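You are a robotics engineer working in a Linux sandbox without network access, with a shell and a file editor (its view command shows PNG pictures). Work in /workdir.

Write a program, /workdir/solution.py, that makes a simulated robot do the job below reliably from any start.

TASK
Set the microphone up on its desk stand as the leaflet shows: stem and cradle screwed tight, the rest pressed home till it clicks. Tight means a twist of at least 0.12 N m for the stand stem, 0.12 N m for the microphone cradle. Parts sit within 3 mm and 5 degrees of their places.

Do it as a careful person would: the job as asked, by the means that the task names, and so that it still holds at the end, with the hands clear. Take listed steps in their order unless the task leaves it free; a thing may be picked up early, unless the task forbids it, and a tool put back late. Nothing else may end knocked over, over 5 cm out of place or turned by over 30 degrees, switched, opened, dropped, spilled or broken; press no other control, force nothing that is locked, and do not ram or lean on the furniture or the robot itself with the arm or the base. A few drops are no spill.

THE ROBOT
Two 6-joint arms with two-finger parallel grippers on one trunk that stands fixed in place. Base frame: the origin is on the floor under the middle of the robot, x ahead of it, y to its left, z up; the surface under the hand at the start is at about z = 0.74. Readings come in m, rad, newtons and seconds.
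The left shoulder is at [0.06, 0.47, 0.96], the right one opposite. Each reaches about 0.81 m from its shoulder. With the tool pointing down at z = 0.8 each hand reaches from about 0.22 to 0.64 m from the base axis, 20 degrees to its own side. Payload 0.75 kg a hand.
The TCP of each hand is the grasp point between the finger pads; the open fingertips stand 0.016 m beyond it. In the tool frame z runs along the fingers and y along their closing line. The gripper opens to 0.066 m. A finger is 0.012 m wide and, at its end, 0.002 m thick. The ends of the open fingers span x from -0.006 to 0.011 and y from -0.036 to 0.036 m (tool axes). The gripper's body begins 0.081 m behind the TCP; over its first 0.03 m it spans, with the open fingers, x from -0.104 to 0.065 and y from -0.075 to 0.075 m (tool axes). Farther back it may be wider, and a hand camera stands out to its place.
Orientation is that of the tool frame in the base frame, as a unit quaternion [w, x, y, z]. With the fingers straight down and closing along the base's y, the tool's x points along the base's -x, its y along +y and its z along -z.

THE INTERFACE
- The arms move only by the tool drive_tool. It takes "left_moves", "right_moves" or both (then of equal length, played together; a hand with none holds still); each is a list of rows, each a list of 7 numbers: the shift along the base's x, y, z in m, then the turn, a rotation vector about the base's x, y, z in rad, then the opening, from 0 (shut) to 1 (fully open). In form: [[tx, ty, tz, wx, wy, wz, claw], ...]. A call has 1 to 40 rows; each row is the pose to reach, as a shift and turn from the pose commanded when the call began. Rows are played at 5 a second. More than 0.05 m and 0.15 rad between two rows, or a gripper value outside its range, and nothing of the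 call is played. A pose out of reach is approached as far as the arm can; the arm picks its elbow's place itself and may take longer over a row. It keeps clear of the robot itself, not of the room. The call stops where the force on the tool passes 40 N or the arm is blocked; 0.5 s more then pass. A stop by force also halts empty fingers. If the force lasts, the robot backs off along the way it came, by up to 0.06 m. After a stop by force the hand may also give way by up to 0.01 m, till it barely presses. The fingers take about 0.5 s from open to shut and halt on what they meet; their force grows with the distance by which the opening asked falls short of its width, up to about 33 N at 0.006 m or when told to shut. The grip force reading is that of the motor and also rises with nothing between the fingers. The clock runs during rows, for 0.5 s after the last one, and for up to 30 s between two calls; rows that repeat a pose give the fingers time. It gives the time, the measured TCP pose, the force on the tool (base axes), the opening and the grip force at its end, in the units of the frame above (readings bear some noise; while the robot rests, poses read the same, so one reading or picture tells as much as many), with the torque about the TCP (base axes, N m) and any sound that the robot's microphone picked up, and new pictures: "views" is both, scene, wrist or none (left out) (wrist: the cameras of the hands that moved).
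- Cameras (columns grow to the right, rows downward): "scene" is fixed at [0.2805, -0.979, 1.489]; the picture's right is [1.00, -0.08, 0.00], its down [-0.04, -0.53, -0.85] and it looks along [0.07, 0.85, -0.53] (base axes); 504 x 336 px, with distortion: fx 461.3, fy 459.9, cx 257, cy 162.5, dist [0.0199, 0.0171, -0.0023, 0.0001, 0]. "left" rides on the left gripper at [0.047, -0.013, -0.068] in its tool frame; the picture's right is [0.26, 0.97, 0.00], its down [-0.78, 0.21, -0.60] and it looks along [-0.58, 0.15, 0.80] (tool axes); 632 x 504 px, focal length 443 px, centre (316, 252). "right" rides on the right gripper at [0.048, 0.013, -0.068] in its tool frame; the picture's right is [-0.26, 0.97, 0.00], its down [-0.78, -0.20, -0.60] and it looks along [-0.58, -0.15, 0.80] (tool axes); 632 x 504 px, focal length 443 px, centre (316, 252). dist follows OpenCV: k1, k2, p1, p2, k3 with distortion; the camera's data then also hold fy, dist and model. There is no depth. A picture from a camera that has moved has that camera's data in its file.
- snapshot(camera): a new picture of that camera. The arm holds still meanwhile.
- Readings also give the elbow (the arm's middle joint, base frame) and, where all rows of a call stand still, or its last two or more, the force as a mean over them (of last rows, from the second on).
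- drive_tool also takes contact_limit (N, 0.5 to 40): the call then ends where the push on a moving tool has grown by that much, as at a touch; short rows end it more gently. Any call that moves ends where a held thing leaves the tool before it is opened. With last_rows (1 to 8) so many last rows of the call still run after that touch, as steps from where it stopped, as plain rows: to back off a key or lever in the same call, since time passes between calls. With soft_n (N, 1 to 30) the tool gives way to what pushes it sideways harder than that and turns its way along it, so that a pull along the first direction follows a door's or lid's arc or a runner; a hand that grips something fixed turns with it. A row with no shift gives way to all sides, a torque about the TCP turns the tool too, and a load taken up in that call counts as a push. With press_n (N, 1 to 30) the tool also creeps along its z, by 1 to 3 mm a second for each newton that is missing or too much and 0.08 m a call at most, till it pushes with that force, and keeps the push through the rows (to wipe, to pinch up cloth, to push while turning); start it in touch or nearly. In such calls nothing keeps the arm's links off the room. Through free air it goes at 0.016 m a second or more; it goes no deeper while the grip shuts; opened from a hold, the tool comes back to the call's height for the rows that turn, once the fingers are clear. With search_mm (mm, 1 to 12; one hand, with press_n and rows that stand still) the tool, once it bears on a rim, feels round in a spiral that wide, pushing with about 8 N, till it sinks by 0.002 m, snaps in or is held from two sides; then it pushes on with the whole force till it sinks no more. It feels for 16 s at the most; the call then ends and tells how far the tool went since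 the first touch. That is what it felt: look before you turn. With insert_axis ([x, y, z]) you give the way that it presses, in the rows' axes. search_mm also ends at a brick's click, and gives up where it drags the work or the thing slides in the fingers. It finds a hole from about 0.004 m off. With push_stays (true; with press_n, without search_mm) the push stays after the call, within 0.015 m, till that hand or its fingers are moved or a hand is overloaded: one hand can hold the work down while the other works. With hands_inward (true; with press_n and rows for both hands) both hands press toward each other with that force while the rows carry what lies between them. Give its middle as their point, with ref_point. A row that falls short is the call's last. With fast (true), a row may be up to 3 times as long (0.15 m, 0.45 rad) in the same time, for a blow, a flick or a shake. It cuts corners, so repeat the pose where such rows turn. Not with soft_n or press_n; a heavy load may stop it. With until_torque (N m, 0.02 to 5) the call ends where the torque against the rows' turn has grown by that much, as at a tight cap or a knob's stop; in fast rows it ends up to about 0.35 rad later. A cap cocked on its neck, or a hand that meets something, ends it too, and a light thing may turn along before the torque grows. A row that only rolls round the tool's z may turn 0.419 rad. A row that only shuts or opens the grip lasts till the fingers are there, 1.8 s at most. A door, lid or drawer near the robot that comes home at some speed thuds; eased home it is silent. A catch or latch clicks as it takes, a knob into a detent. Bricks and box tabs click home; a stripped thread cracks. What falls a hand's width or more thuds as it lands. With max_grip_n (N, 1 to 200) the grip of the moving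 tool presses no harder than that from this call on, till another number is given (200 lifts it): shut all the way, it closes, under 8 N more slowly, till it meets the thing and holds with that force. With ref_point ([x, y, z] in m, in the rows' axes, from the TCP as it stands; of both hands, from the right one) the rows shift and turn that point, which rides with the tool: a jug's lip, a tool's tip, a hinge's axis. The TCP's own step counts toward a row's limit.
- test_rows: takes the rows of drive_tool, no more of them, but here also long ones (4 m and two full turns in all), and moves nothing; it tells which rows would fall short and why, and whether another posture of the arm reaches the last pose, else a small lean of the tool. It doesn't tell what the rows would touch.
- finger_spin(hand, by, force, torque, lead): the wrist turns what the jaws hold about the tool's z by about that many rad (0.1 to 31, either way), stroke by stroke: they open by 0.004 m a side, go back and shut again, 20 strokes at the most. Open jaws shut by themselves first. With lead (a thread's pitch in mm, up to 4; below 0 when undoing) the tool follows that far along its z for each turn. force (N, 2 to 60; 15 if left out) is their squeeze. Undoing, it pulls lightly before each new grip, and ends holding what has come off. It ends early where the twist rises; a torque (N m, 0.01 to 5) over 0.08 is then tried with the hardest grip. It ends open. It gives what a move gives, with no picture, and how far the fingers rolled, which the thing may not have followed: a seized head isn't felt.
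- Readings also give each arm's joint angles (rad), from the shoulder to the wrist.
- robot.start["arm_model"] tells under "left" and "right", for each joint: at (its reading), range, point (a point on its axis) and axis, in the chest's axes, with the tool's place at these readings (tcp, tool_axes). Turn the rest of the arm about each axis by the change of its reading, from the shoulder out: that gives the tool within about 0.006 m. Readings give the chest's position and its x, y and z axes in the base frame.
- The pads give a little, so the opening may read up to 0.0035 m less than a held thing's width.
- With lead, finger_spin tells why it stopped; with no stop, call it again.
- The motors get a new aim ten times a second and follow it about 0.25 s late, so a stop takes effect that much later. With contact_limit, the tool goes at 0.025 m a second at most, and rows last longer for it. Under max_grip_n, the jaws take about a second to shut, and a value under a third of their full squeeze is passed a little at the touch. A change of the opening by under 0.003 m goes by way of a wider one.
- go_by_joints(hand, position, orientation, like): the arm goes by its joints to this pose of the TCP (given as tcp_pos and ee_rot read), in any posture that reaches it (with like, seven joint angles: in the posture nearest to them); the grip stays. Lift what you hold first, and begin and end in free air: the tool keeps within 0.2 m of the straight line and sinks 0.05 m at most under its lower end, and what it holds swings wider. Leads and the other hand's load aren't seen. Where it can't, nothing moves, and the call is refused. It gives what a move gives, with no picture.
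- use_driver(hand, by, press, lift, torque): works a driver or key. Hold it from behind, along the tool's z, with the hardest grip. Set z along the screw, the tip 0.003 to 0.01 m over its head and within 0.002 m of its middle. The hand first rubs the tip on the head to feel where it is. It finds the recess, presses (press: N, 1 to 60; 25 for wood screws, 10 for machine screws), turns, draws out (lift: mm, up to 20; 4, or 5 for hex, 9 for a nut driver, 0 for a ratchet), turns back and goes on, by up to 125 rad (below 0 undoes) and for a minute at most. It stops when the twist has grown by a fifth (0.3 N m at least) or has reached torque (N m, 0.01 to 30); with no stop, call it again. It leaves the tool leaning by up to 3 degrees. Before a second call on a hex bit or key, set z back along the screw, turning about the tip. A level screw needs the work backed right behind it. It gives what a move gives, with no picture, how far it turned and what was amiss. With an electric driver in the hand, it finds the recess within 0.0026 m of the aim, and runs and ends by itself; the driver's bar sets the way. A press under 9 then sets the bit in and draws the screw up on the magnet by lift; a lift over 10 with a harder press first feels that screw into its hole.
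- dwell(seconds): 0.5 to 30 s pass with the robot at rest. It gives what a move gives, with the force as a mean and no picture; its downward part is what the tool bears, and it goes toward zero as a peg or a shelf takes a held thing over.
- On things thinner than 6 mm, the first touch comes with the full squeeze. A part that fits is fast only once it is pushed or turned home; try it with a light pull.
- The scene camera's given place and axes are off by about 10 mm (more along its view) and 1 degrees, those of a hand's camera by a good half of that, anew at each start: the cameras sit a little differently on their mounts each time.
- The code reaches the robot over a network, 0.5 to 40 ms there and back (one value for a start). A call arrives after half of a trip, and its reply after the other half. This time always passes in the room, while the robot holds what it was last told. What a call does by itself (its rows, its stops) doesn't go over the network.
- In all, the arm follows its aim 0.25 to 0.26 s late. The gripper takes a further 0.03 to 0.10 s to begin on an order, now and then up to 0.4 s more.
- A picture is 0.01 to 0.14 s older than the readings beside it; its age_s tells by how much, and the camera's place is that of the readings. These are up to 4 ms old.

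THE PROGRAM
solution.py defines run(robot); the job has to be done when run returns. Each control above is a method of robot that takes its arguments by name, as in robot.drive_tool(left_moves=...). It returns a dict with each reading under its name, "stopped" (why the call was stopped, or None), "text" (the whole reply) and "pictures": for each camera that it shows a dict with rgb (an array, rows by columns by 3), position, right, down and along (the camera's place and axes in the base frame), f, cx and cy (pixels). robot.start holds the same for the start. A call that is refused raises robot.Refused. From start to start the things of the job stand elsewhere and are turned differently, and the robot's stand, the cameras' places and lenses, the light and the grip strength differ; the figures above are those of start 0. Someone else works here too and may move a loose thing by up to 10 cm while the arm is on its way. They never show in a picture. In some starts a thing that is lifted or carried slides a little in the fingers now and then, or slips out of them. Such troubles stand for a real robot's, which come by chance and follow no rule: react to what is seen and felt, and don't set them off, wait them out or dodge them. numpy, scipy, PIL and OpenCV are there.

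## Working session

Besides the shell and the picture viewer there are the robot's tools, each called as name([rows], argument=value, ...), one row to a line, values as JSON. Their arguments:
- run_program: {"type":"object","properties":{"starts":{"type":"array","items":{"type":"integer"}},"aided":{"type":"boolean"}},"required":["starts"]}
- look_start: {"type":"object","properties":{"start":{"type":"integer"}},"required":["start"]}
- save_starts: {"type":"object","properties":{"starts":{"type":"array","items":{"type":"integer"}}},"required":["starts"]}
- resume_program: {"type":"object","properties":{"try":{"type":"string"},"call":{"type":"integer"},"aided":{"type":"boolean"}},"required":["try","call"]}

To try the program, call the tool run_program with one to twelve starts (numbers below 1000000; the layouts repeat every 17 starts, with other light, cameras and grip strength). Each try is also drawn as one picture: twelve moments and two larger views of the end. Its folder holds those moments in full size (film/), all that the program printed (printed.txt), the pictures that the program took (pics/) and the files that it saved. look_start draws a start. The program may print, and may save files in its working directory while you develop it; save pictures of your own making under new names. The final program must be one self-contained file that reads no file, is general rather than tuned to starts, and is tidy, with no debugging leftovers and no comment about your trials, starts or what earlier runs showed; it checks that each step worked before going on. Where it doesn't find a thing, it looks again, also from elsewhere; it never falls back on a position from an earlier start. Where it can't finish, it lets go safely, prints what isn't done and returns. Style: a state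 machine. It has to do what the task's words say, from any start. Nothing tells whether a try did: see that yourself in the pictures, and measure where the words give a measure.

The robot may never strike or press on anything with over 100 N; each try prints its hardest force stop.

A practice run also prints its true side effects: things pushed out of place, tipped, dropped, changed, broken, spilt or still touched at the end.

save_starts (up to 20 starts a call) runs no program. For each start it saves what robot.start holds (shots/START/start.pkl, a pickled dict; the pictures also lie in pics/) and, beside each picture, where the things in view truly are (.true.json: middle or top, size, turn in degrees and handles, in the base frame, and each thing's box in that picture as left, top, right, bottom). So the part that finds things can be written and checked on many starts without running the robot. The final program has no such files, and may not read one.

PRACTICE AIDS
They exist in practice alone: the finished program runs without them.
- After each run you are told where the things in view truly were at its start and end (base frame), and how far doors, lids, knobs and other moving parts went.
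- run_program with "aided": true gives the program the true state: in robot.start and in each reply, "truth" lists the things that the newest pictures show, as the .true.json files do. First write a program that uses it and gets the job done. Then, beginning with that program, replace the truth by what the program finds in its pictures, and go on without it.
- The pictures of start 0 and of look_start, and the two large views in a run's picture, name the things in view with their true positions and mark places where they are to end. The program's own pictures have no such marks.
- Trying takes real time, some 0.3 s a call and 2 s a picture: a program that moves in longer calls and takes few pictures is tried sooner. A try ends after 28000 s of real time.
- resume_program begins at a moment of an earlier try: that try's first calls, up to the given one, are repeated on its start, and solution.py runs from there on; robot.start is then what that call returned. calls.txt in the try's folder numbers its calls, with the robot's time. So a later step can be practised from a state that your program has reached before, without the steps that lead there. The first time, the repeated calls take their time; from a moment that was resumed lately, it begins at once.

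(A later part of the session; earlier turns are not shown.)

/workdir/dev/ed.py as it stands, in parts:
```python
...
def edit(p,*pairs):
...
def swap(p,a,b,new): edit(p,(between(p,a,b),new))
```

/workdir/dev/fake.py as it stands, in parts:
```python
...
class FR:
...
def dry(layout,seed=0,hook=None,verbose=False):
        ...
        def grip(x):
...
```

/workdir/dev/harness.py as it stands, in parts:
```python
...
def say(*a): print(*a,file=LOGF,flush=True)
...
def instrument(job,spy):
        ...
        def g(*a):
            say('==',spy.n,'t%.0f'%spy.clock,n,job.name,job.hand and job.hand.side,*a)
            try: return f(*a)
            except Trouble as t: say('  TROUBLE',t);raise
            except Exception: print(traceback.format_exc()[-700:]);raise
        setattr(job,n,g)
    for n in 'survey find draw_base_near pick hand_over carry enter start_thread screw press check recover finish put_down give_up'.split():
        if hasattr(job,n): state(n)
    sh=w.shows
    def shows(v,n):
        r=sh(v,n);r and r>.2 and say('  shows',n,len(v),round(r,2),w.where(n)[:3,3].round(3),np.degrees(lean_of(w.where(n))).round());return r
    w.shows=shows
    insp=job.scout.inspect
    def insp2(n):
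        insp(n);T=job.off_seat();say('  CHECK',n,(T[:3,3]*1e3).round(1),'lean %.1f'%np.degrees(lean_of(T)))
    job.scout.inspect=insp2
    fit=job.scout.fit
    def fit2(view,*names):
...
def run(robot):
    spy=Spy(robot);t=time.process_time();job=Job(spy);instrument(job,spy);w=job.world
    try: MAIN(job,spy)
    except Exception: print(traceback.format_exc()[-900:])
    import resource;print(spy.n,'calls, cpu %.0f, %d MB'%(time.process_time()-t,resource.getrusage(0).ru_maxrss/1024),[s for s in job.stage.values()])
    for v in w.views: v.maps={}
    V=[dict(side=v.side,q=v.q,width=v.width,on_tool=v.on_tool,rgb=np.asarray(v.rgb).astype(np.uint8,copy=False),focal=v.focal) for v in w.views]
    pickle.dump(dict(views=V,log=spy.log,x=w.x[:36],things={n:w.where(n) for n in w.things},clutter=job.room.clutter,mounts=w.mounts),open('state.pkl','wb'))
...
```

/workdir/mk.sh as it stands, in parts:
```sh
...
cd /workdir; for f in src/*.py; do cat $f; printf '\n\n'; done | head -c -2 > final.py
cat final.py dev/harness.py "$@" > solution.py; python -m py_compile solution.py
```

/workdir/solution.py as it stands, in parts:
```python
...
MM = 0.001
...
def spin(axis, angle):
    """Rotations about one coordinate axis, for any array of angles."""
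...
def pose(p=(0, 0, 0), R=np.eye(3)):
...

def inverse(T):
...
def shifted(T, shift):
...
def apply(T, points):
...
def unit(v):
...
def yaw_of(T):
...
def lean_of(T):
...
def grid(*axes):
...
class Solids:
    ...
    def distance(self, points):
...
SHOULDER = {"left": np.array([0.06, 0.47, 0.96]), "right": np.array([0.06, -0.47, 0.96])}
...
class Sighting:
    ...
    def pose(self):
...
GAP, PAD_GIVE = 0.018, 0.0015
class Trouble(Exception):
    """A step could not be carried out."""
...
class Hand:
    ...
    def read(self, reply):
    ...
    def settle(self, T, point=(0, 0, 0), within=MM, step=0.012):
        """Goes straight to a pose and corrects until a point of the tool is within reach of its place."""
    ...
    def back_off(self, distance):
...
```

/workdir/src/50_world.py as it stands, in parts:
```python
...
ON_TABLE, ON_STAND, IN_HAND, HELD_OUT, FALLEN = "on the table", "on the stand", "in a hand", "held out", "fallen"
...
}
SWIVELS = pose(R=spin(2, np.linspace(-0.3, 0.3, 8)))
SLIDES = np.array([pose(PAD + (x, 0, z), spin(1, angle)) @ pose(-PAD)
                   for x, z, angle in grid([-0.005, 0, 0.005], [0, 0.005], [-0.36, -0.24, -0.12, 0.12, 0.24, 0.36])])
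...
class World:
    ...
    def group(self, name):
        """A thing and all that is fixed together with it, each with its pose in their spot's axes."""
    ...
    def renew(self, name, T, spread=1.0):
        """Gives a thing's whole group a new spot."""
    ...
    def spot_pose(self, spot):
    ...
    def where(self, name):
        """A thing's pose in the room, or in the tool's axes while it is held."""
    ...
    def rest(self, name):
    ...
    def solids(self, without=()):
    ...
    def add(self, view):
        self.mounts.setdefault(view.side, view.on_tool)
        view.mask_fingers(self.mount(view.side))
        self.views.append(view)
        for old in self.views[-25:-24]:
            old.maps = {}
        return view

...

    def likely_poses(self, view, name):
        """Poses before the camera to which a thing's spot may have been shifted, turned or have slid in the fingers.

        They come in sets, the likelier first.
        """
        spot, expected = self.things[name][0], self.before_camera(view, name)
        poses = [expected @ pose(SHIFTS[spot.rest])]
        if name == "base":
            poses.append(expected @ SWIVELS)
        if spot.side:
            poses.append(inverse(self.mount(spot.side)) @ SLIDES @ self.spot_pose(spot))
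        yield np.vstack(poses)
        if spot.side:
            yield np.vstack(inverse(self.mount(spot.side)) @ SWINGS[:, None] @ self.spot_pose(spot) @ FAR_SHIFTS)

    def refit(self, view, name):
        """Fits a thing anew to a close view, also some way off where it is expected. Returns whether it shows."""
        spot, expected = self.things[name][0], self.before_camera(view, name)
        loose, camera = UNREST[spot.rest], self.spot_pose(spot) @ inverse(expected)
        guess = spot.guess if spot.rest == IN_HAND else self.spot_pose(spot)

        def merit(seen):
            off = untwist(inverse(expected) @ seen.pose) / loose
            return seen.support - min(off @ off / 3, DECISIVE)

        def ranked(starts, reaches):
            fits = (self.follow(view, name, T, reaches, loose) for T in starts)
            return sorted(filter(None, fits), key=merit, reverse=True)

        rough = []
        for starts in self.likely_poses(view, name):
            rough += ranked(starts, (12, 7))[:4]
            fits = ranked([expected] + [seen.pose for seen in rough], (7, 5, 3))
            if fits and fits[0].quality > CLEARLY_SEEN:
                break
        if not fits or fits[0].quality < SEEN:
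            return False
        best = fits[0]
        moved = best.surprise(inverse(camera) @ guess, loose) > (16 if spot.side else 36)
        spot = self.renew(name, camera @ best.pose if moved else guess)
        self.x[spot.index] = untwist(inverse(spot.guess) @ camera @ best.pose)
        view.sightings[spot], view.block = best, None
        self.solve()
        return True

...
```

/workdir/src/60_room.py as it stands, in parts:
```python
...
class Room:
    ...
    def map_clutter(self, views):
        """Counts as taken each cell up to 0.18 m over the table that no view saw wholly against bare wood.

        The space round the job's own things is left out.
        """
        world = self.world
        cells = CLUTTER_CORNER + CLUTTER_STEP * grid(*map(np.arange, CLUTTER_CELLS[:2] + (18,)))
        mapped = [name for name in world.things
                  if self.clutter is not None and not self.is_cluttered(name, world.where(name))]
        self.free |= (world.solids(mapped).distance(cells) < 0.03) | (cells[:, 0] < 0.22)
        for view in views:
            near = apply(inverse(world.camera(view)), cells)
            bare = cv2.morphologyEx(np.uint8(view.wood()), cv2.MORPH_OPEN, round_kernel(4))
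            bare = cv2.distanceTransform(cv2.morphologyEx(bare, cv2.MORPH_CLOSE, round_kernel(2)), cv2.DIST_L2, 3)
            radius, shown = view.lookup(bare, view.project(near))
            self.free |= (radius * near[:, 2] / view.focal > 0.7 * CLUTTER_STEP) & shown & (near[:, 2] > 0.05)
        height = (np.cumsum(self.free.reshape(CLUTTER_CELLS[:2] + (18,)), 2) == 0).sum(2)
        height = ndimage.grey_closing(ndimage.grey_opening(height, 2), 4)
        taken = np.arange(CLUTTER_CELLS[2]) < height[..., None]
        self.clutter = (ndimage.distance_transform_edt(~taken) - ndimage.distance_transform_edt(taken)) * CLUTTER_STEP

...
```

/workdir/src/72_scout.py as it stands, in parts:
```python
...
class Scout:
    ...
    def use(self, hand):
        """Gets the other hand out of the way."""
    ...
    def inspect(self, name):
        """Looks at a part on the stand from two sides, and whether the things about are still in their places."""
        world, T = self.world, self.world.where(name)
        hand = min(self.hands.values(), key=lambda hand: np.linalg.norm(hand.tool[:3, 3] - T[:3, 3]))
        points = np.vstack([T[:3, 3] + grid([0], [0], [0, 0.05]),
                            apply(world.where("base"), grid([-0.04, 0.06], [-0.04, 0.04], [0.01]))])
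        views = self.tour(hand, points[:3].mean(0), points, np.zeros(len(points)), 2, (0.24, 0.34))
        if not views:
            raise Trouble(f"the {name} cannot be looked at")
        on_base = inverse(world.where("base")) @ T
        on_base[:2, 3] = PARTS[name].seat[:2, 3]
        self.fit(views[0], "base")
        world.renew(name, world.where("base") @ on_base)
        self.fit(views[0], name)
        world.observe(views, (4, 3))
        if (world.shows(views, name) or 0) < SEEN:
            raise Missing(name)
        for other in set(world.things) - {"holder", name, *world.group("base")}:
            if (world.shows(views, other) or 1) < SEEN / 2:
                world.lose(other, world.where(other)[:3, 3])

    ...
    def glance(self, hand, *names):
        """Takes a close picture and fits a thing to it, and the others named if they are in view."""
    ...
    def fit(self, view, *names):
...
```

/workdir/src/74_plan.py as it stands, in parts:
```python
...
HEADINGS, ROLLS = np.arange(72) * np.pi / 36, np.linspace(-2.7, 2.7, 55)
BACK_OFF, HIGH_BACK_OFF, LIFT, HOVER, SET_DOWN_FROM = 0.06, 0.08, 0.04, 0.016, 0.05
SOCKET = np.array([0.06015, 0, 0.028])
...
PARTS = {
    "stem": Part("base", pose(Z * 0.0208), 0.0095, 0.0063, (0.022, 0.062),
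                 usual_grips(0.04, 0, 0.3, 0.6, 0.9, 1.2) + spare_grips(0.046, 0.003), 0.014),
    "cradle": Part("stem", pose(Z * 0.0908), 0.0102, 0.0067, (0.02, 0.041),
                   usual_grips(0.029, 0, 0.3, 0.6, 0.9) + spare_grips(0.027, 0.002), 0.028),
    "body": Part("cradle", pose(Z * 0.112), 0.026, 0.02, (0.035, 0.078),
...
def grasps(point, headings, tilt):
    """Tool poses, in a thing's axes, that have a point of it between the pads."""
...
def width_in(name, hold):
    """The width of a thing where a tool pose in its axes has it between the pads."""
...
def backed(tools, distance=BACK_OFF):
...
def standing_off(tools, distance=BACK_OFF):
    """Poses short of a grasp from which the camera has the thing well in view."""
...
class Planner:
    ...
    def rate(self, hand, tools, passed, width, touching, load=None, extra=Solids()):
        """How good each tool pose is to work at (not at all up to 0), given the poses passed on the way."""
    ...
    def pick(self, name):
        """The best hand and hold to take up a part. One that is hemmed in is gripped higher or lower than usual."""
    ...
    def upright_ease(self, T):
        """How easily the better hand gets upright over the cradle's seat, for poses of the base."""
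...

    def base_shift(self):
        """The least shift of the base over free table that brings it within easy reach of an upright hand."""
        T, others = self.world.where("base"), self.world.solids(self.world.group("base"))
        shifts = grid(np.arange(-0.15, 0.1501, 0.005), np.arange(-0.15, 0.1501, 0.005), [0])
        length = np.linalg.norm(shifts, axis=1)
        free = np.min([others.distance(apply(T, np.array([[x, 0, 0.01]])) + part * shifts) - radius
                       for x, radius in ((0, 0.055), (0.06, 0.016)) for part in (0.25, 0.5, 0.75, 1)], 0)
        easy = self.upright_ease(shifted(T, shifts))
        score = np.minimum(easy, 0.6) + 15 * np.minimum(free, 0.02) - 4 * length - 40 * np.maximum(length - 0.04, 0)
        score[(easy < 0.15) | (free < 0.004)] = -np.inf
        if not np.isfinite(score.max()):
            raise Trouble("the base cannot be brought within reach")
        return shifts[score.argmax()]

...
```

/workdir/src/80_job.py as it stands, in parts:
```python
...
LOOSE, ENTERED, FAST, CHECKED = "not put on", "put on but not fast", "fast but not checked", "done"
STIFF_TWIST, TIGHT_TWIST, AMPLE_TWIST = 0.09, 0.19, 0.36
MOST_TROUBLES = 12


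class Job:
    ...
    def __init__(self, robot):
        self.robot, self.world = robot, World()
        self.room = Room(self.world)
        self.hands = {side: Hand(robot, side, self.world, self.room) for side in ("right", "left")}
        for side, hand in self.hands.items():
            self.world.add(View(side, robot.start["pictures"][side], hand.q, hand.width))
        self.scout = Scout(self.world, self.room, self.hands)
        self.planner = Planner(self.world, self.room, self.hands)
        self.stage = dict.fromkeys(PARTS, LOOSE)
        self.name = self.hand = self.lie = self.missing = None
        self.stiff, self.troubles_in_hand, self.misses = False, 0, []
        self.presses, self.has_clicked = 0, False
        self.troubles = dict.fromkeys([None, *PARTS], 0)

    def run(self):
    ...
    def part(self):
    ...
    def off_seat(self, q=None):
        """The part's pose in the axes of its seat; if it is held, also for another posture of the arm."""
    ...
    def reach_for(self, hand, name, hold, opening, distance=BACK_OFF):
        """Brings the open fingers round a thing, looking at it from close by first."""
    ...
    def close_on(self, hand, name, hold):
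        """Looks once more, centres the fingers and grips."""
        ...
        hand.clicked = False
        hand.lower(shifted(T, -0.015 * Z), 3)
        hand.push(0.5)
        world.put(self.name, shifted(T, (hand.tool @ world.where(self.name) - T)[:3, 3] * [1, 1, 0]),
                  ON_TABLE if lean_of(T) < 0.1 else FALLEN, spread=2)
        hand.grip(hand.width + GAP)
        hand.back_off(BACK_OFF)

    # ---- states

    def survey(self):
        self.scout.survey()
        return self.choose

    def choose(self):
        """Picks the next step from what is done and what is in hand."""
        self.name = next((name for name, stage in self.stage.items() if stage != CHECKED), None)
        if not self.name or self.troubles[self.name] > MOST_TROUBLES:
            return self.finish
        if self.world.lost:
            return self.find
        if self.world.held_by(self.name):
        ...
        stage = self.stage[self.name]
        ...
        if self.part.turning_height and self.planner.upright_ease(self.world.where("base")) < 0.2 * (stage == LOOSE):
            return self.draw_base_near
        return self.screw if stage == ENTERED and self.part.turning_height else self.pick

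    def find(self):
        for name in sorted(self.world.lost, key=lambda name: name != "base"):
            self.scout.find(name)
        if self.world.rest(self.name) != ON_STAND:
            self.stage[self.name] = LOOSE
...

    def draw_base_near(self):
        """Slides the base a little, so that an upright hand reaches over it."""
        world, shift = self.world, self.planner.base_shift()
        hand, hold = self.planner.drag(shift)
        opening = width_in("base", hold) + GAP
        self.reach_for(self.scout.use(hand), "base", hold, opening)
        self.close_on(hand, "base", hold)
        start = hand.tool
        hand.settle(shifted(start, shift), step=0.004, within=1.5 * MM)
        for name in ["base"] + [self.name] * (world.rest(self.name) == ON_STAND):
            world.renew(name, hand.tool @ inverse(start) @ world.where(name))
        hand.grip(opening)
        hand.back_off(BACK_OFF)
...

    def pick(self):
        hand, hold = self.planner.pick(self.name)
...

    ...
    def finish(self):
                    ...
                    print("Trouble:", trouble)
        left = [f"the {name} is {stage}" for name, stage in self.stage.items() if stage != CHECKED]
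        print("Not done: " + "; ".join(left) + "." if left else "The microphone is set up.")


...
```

```bash
cd /workdir && for r in 029_start11 042_start28 045_start47; do echo "-- $r"; grep -B2 -A8 "the base is not where" runs/$r/log.txt | grep -E "==|shows base|TROUBLE" | cut -c1-100 | head -8; done; cat dev/fake.py; cat dev/ed.py
```

```text
-- 029_start11
== 324 t558 enter body right
== 326 t563 recover body right the base is not where it was
-- 042_start28
== 304 t554 enter body right
  TROUBLE the base is not where it was
== 307 t559 recover body right
== 311 t564 find body right
  shows base 3 0.57 [ 0.444 -0.07   0.74 ] 0.0
== 318 t579 enter body right
  TROUBLE the body is not where it was
== 390 t693 enter body right
-- 045_start47
  TROUBLE the base is not where it was
== 458 t814 recover shield right
== 462 t820 find shield right
  shows base 3 0.49 [0.438 0.029 0.74 ] 0.0
== 471 t842 carry shield right
== 477 t861 enter shield right
# kinematic dry run of the state machine: fake.py layouts [seed] ; seed>0 moves things
exec(open('/workdir/dev/lib.py').read())
exec(open('/workdir/src/80_job.py').read())
V0,D0=thaw('/workdir/runs/036_start11')
import traceback
class FR:
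    class Refused(Exception): pass
    start=pickle.load(open('/workdir/shots/0/start.pkl','rb'))
def room_free(d,r): return d[0]<.22-r and d[1]<.37-r and d[1]>-.24+r and np.hypot(d[0]-.01,d[1]-.29)>.04+r
def dry(layout,seed=0,hook=None,verbose=False):
    job=Job(FR());w=job.world;room=job.room;P=shot_truth(layout);rng=np.random.default_rng(seed*100+layout);notes=[];stat=dict(rows=0,minfree=1,where='')
    for n in('base','holder','stem','cradle','body','grille'): w.put(n,P[n])
    w.fix('shield','holder',pose())
    if seed:
        for n in rng.choice(['base','holder','stem','cradle','body','grille'],2,replace=False):
            for _ in range(100):
                a=rng.uniform(0,7);T=shifted(w.where(n),rng.uniform(.04,.1)*np.array([np.cos(a),np.sin(a),0]))
                if w.solids(w.group(n)).distance(T[None,:3,3]+.01*Z)[0]>(.09 if n=='base' else .05) and room_free(T[:3,3]-P['base'][:3,3],.07 if n=='base' else .03) and .26<T[0,3]<(.52 if n=='base' else .64): w.renew(n,T);notes.append('moved %s %s'%(n,T[:2,3].round(2)));break
    c=CLUTTER_CORNER+CLUTTER_STEP*grid(*map(np.arange,CLUTTER_CELLS));b=P['base'][:3,3];d=c-b;taken=(((c[:,0]>b[0]+.23)|((d[:,1]>.37)&(abs(d[:,0]-.04)<.08))|((d[:,1]<-.24)&(d[:,2]<(-.22-d[:,1])*1.5)))&(c[:,2]<TABLE+.18)|(np.hypot(d[:,0]-.01,d[:,1]-.29)<.028)&(d[:,2]<.11)).reshape(CLUTTER_CELLS)
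    room.clutter=(ndimage.distance_transform_edt(~taken)-ndimage.distance_transform_edt(taken))*CLUTTER_STEP
    turned_={'a':0}
    def patch(h):
        def follow(Q,push=0,hold=0,**k):
            Q=np.array(Q);assert np.isfinite(Q).all()
            if not within_range(Q).all(): notes.append('RANGE %s %s %s'%(stat['state'],job.name,Q[~within_range(Q)][0].round(2)))
            t=[job.name,'base','table']+([job.part.partner,'holder'] if job.name else [])
            free=room.clearance(h.side,Q[within_range(Q)],h.width,h.load,t,room.other_arm(h.side) if stat['state']!='hand_over' else Solids())
            if len(free) and free.min()<stat['minfree']: stat['minfree']=free.min();stat['where']='%s %s %s'%(stat['state'],job.name,[f.name for f in traceback.extract_stack()[-4:-1]])
            h.q=Q[-1];stat['rows']+=len(Q)+hold+2.5
            if h.load and stat['state']=='press' and job.off_seat()[2,3]<.001:
                h.clicked=True;h.q=h.joints(job.aim(0))
            return dict(stopped=None)
        def grip(x):
            h.claw=min(1,x/FULL_OPENING);stat['rows']+=5
            n='base' if stat['state']=='draw_base_near' else job.name;h.width=x or (h.width if h.load else width_in(n,inverse(w.where(n))@h.tool)-.001)
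            return dict(stopped=None)
        def roll(a,step,hold=0,**k):
            h.q=h.q+np.eye(6)[5]*a;stat['rows']+=abs(a)/step+hold+2.5;h.twist=.3
            if k:
                turned_['a']+=a
                if turned_['a']>24:
                    turned_['a']=0;h.q=h.q-np.eye(6)[5]*a/2;w.put(job.name,job.seat(),ON_STAND);return dict(stopped='torque')
            return dict(stopped=None)
        h.follow,h.grip,h.roll,h.view=follow,grip,roll,lambda:w.views[0]
    for h in job.hands.values(): patch(h)
    job.scout.fit=w.refit=lambda *a:None;w.observe=lambda *a:None;w.shows=lambda *a:1;job.scout.survey=lambda:None
    for n in 'survey find draw_base_near pick hand_over carry enter start_thread screw press check recover finish put_down give_up'.split():
        if hasattr(job,n):
            def g(n=n,f=getattr(job,n)):
                stat['state']=n
                if verbose: print(n,job.name,job.hand and job.hand.side,file=sys.stderr)
                if n in('draw_base_near','hand_over','put_down','give_up'): notes.append(n+' '+str(job.name))
                if n=='recover': notes.append('TROUBLE %s: %s'%(job.name,OUT.getvalue().strip().split('Trouble:')[-1]))
                if n=='screw': notes.append('stroke %s'%((s:=job.planner.stroke(job.name)) and '%s %.1f'%(s[0].side[0],s[2]-s[1])))
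                if hook: hook(job,n,rng,notes)
                try: return f()
                except Trouble: raise
                except Exception: traceback.print_exc();raise
            setattr(job,n,g)
    import io,contextlib;t=time.time();OUT=io.StringIO()
    with contextlib.redirect_stdout(OUT): job.run()
    print(layout,seed,'OK' if set(job.stage.values())=={CHECKED} else 'FAIL','%.0fs cpu %.0fs'%(stat['rows']/5,time.time()-t),'free %.0f at %s'%(stat['minfree']*1e3,stat['where']),'; '.join(dict.fromkeys(notes)),flush=True)
    return job
if __name__=='__main__':
    for seed in eval(sys.argv[2]) if len(sys.argv)>2 else [0]:
        for L in eval(sys.argv[1]): dry(L,seed,verbose=len(sys.argv)>3)
def _p(p): return p if p[0]=='/' else '/workdir/'+(p if '/' in p else 'src/'+p)
def edit(p,*pairs):
    p=_p(p);s=open(p).read()
    for a,b in pairs:
        assert s.count(a)==1,(p,a,s.count(a))
        s=s.replace(a,b)
    open(p,'w').write(s)
def between(p,a,b):
    s=open(_p(p)).read();i=s.index(a);return s[i:s.index(b,i) if b else None]
def swap(p,a,b,new): edit(p,(between(p,a,b),new))
```

```bash
cd /workdir && python - <<'EOF'
exec(open('/workdir/dev/ed.py').read())
edit('50_world.py',
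('''SWIVELS = pose(R=spin(2, np.linspace(-0.3, 0.3, 8)))
''','''SWIVELS, WIDE_SWIVELS = (pose(R=spin(2, np.linspace(least, 0.3, count))) for least, count in ((-0.3, 8), (-0.9, 15)))
'''),
('''        for old in self.views[-25:-24]:
            old.maps = {}
''','''        for old in self.views[:-3]:
            old.maps = {}
        for old in self.views[:-24]:
            old.rgb = old.open_pixels = None
'''),
('''    def likely_poses(self, view, name):''','''    def likely_poses(self, view, name, swivels):'''),
('''poses.append(expected @ SWIVELS)''','''poses.append(expected @ swivels)'''),
('''    def refit(self, view, name):''','''    def refit(self, view, name, swivels=SWIVELS):'''),
('''self.likely_poses(view, name):''','''self.likely_poses(view, name, swivels):'''))
edit('60_room.py',
('''        self.free |= (world.solids(mapped).distance(cells) < 0.03) | (cells[:, 0] < 0.22)
''','''        to_things = np.concatenate([*map(world.solids(mapped).distance, np.array_split(cells, 20))])
        self.free |= (to_things < 0.03) | (cells[:, 0] < 0.22)
'''))
edit('72_scout.py',
('''        self.fit(views[0], "base")
''','''        for view in views[::-1] * bool(PARTS[name].turning_height):
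            world.refit(view, "base", WIDE_SWIVELS)
        self.fit(views[0], "base")
'''))
swap('74_plan.py','    def base_shift(self):',None,'''    def base_room(self, poses):
        """The room that the base has on the table at each of some poses."""
        world = self.world
        others = world.solids([*world.group("base"), *(name for name in PARTS if world.rest(name) == ON_STAND)])
        return np.min([others.distance(apply(poses, np.array([[x, 0, 0.01]]))[:, 0]) - radius
                       for x, radius in ((0, 0.055), (0.06, 0.016))], 0)

    def base_nearer(self):
        """The least motion of the base over free table that brings it within easy reach of an upright hand."""
        T = self.world.where("base")
        shifts = grid(np.arange(-0.15, 0.1501, 0.005), np.arange(-0.15, 0.1501, 0.005), [0])
        length = np.linalg.norm(shifts, axis=1)
        free = np.min([self.base_room(shifted(T, part * shifts)) for part in (0.25, 0.5, 0.75, 1)], 0)
        easy = self.upright_ease(shifted(T, shifts))
        score = np.minimum(easy, 0.6) + 15 * np.minimum(free, 0.02) - 4 * length - 40 * np.maximum(length - 0.04, 0)
        score[(easy < 0.15) | (free < 0.004)] = -np.inf
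        if not np.isfinite(score.max()):
            raise Trouble("the base cannot be brought within reach")
        return pose(shifts[score.argmax()])

    def base_back(self, home):
        """The motion that turns the base as it was at home and brings it close to there, as far as there is room."""
        T, parts = self.world.where("base"), np.linspace(0, 1, 11)
        shift = (home - T)[:3, 3] * [1, 1, 0]
        shift = unit(shift) * max(0, np.linalg.norm(shift) - 0.025)
        turns = spin(2, parts * yaw_of(inverse(T) @ home))
        motions = pose(T[:3, 3] + np.outer(parts, shift), turns) @ pose(-T[:3, 3])
        free = self.base_room(motions @ T)
        return motions[np.argmin(np.r_[free >= min(free[0], 0.004), False]) - 1]

    def drag(self, motion):
        """The best hand and grasp on the base's socket for giving the base a motion."""
        holds = np.vstack([grasps(SOCKET, HEADINGS[::18], tilt) for tilt in (0.1, 0.35, 0.6, 0.85)])
        tools = self.world.where("base") @ holds
        passed = standing_off(tools), motion @ tools, motion @ backed(tools)
        opening = width_in("base", holds[0]) + GAP
        scores = {hand: self.rate(hand, tools, passed, opening, ("base",)) for hand in self.hands.values()}
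        hand = max(scores, key=lambda hand: scores[hand].max())
        if scores[hand].max() <= 0:
            raise Trouble("no hand can take hold of the base")
        return hand, holds[scores[hand].argmax()]
''')
swap('80_job.py','    def draw_base_near(self):','    def pick(self):','''    def draw_base_near(self):
        """Slides the base a little, so that an upright hand reaches over it."""
        self.slide_base(self.planner.base_nearer())
        return self.choose

    def put_base_back(self):
        """Slides the base back after it was drawn near or has crept along with the screwing."""
        self.slides_back += 1
        self.slide_base(self.planner.base_back(self.world.spot_pose(self.home)))
        return self.choose

''')
edit('80_job.py',
('''    # ---- states
''','''    def slide_base(self, motion):
        """Takes the base by its socket and slides it over the table."""
        world = self.world
        hand, hold = self.planner.drag(motion)
        opening = width_in("base", hold) + GAP
        self.reach_for(self.scout.use(hand), "base", hold, opening)
        self.close_on(hand, "base", hold)
        start = hand.tool
        hand.settle(motion @ start, step=0.004, within=1.5 * MM)
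        for name in ["base"] + [self.name] * (world.rest(self.name) == ON_STAND):
            world.renew(name, hand.tool @ inverse(start) @ world.where(name))
        hand.grip(opening)
        hand.back_off(BACK_OFF)
        self.scout.glance(hand, "base")

    def base_has_strayed(self):
        if not self.home or "base" not in self.world.things:
            return False
        off = inverse(self.world.spot_pose(self.home)) @ self.world.where("base")
        return np.hypot(*off[:2, 3]) > MOST_SHIFT or abs(yaw_of(off)) > MOST_TURN

    # ---- states
'''),
('''MOST_TROUBLES = 12
''','''MOST_SHIFT, MOST_TURN = 0.04, np.radians(15)
MOST_TROUBLES = 12
'''),
('''        self.presses, self.has_clicked = 0, False
        self.troubles = dict''','''        self.presses, self.has_clicked = 0, False
        self.home, self.slides_back = None, 0
        self.troubles = dict'''),
('''        self.scout.survey()
''','''        self.scout.survey()
        self.home = self.world.things["base"][0]
'''),
('''            return self.draw_base_near
        return self.screw if''','''            return self.draw_base_near
        if not self.part.turning_height and stage == LOOSE and self.slides_back < 3 and self.base_has_strayed():
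            return self.put_base_back
        return self.screw if'''),
('''        for name in sorted(self.world.lost, key=lambda name: name != "base"):
            self.scout.find(name)
''','''        """Looks for what is missing. Where someone else has put the base is its home from then on."""
        for name, (place, _) in sorted(self.world.lost.items(), key=lambda item: item[0] != "base"):
            self.scout.find(name)
            if name == "base" and np.linalg.norm(self.world.where(name)[:3, 3] - place) > 0.03:
                self.home = self.world.things[name][0]
'''),
('''if stage != CHECKED]
        print(''','''if stage != CHECKED]
        left += ["the base is not back in its place"] * self.base_has_strayed()
        print('''))
edit('80_job.py',('''        return np.hypot(*off[:2, 3]) > MOST_SHIFT or abs(yaw_of(off)) > MOST_TURN''','''        return bool(np.hypot(*off[:2, 3]) > MOST_SHIFT or abs(yaw_of(off)) > MOST_TURN)'''))
# dev tools
edit('dev/fake.py',("stat['state']=='draw_base_near' else","stat['state'] in('draw_base_near','put_base_back') else"),("'survey find draw_base_near pick","'survey find draw_base_near put_base_back pick"),("if n in('draw_base_near','hand_over'","if n in('draw_base_near','put_base_back','hand_over'"))
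edit('dev/harness.py',("'survey find draw_base_near pick","'survey find draw_base_near put_base_back pick"),
("rgb=np.asarray(v.rgb).astype(np.uint8,copy=False),focal","rgb=cv2.imdecode(v.png,1),focal"),
("    sh=w.shows\n","    add=w.add\n    def add2(v):\n        v.png=cv2.imencode('.png',np.asarray(v.rgb).astype(np.uint8))[1];return add(v)\n    for v in w.views: v.png=cv2.imencode('.png',np.asarray(v.rgb).astype(np.uint8))[1]\n    w.add=add2\n    sh=w.shows\n"),
("        insp(n);T=job.off_seat();say('  CHECK',n,(T[:3,3]*1e3).round(1),'lean %.1f'%np.degrees(lean_of(T)))","        insp(n);T=job.off_seat();B=inverse(w.spot_pose(job.home))@w.where('base');say('  CHECK',n,(T[:3,3]*1e3).round(1),'lean %.1f'%np.degrees(lean_of(T)),'base %.0fmm %.0fdeg'%(np.hypot(*B[:2,3])*1e3,np.degrees(yaw_of(B))))"))
EOF
cat > dev/back.py <<'EOF'
# dry runs in which the base has crept by the end of the screwing
__name__='x';exec(open('/workdir/dev/fake.py').read())
for yaw,d in eval(sys.argv[2]):
  for L in eval(sys.argv[1]):
    def hook(job,n,rng,notes):
        w=job.world
        if n=='check' and job.name=='cradle':
            T=w.where('base');sh=SHOULDER[job.hand.side]-T[:3,3];sh=unit(sh*[1,1,0])*d
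            M=pose(T[:3,3]+sh,spin(2,yaw))@pose(-T[:3,3])
            for m in('base','cradle'): w.renew(m,M@w.where(m))
        if n=='finish':
            B=inverse(w.spot_pose(job.home))@w.where('base');notes.append('END %.0fmm %.0fdeg'%(np.hypot(*B[:2,3])*1e3,np.degrees(yaw_of(B))))
    dry(L,0,hook)
EOF
awk 'length>120' src/*.py; ./mk.sh; cp bak/final_058.py solution.py; export OMP_NUM_THREADS=1 OPENBLAS_NUM_THREADS=1
(timeout 560 python dev/back.py 'range(17)' '[(-.5,.02)]' > o1.txt 2>&1 &) ; timeout 560 python dev/back.py 'range(17)' '[(0,.03)]' > o2.txt 2>&1; sleep 20; for f in o1.txt o2.txt; do sed -E "s/stroke [lr] [0-9.]+; //g; s/hand_over shield; //; s/\[[^]]*\]//; s/[0-9]+s cpu [0-9]+s //" $f | cut -c1-220; done
```

```text
0 0 FAIL free -9 at finish shield  put_base_back body; TROUBLE body:  no hand can take hold of the base; TROUBLE grille:  no hand can take up the grille; TROUBLE shield:  no hand can take up the shield; put_down shield; 
1 0 OK free 6 at press body  put_base_back body; END 20mm 0deg
2 0 OK free 6 at press body  put_base_back body; END 20mm 0deg
3 0 FAIL free -10 at finish shield  draw_base_near stem; put_base_back body; TROUBLE body:  no hand can take hold of the base; put_base_back grille; TROUBLE grille:  no hand can take hold of the base; put_down shield; TR
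4 0 OK free 6 at press body  put_base_back body; END 20mm -0deg
5 0 OK free 6 at hand_over shield  put_base_back body; END 20mm -0deg
6 0 OK free 6 at press body  draw_base_near stem; put_base_back body; END 25mm -0deg
7 0 OK free 6 at press body  draw_base_near stem; put_base_back body; END 23mm 0deg
8 0 OK free 6 at press body  put_base_back body; END 20mm 0deg
9 0 OK free 3 at start_thread cradle  put_base_back body; END 20mm -0deg
10 0 FAIL free 6 at start_thread stem  put_base_back body; TROUBLE body:  no hand can take hold of the base; put_base_back grille; TROUBLE grille:  no hand can take hold of the base; TROUBLE shield:  no hand can take up 
11 0 OK free 6 at press body  put_base_back body; END 20mm -0deg
12 0 OK free 6 at press body  put_base_back body; END 20mm 0deg
0 0 OK free 6 at press body  END 30mm 0deg
1 0 OK free 6 at press body  END 30mm 0deg
2 0 OK free 6 at press body  END 30mm 0deg
3 0 FAIL free -13 at finish shield  draw_base_near stem; put_base_back body; TROUBLE body:  no hand can take hold of the base; put_base_back grille; TROUBLE grille:  no hand can take hold of the base; put_down shield; TR
4 0 OK free 6 at press body  END 30mm 0deg
5 0 OK free 6 at press body  END 30mm 0deg
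6 0 OK free 4 at put_base_back body  draw_base_near stem; put_base_back body; END 25mm 0deg
7 0 OK free 6 at press body  draw_base_near stem; END 31mm 0deg
8 0 OK free 6 at press body  END 30mm 0deg
9 0 OK free 3 at start_thread cradle  END 30mm 0deg
10 0 OK free 6 at start_thread stem  END 30mm 0deg
11 0 OK free 6 at press body  END 30mm 0deg
12 0 OK free 6 at press body  END 30mm 0deg
13 0 OK free 6 at press body  END 30mm 0deg
14 0 OK free 6 at press body  END 30mm 0deg
15 0 OK free 2 at put_base_back body  draw_base_near stem; put_base_back body; END 25mm -0deg
16 0 OK free 3 at screw stem  draw_base_near stem; put_base_back body; END 25mm 0deg
```

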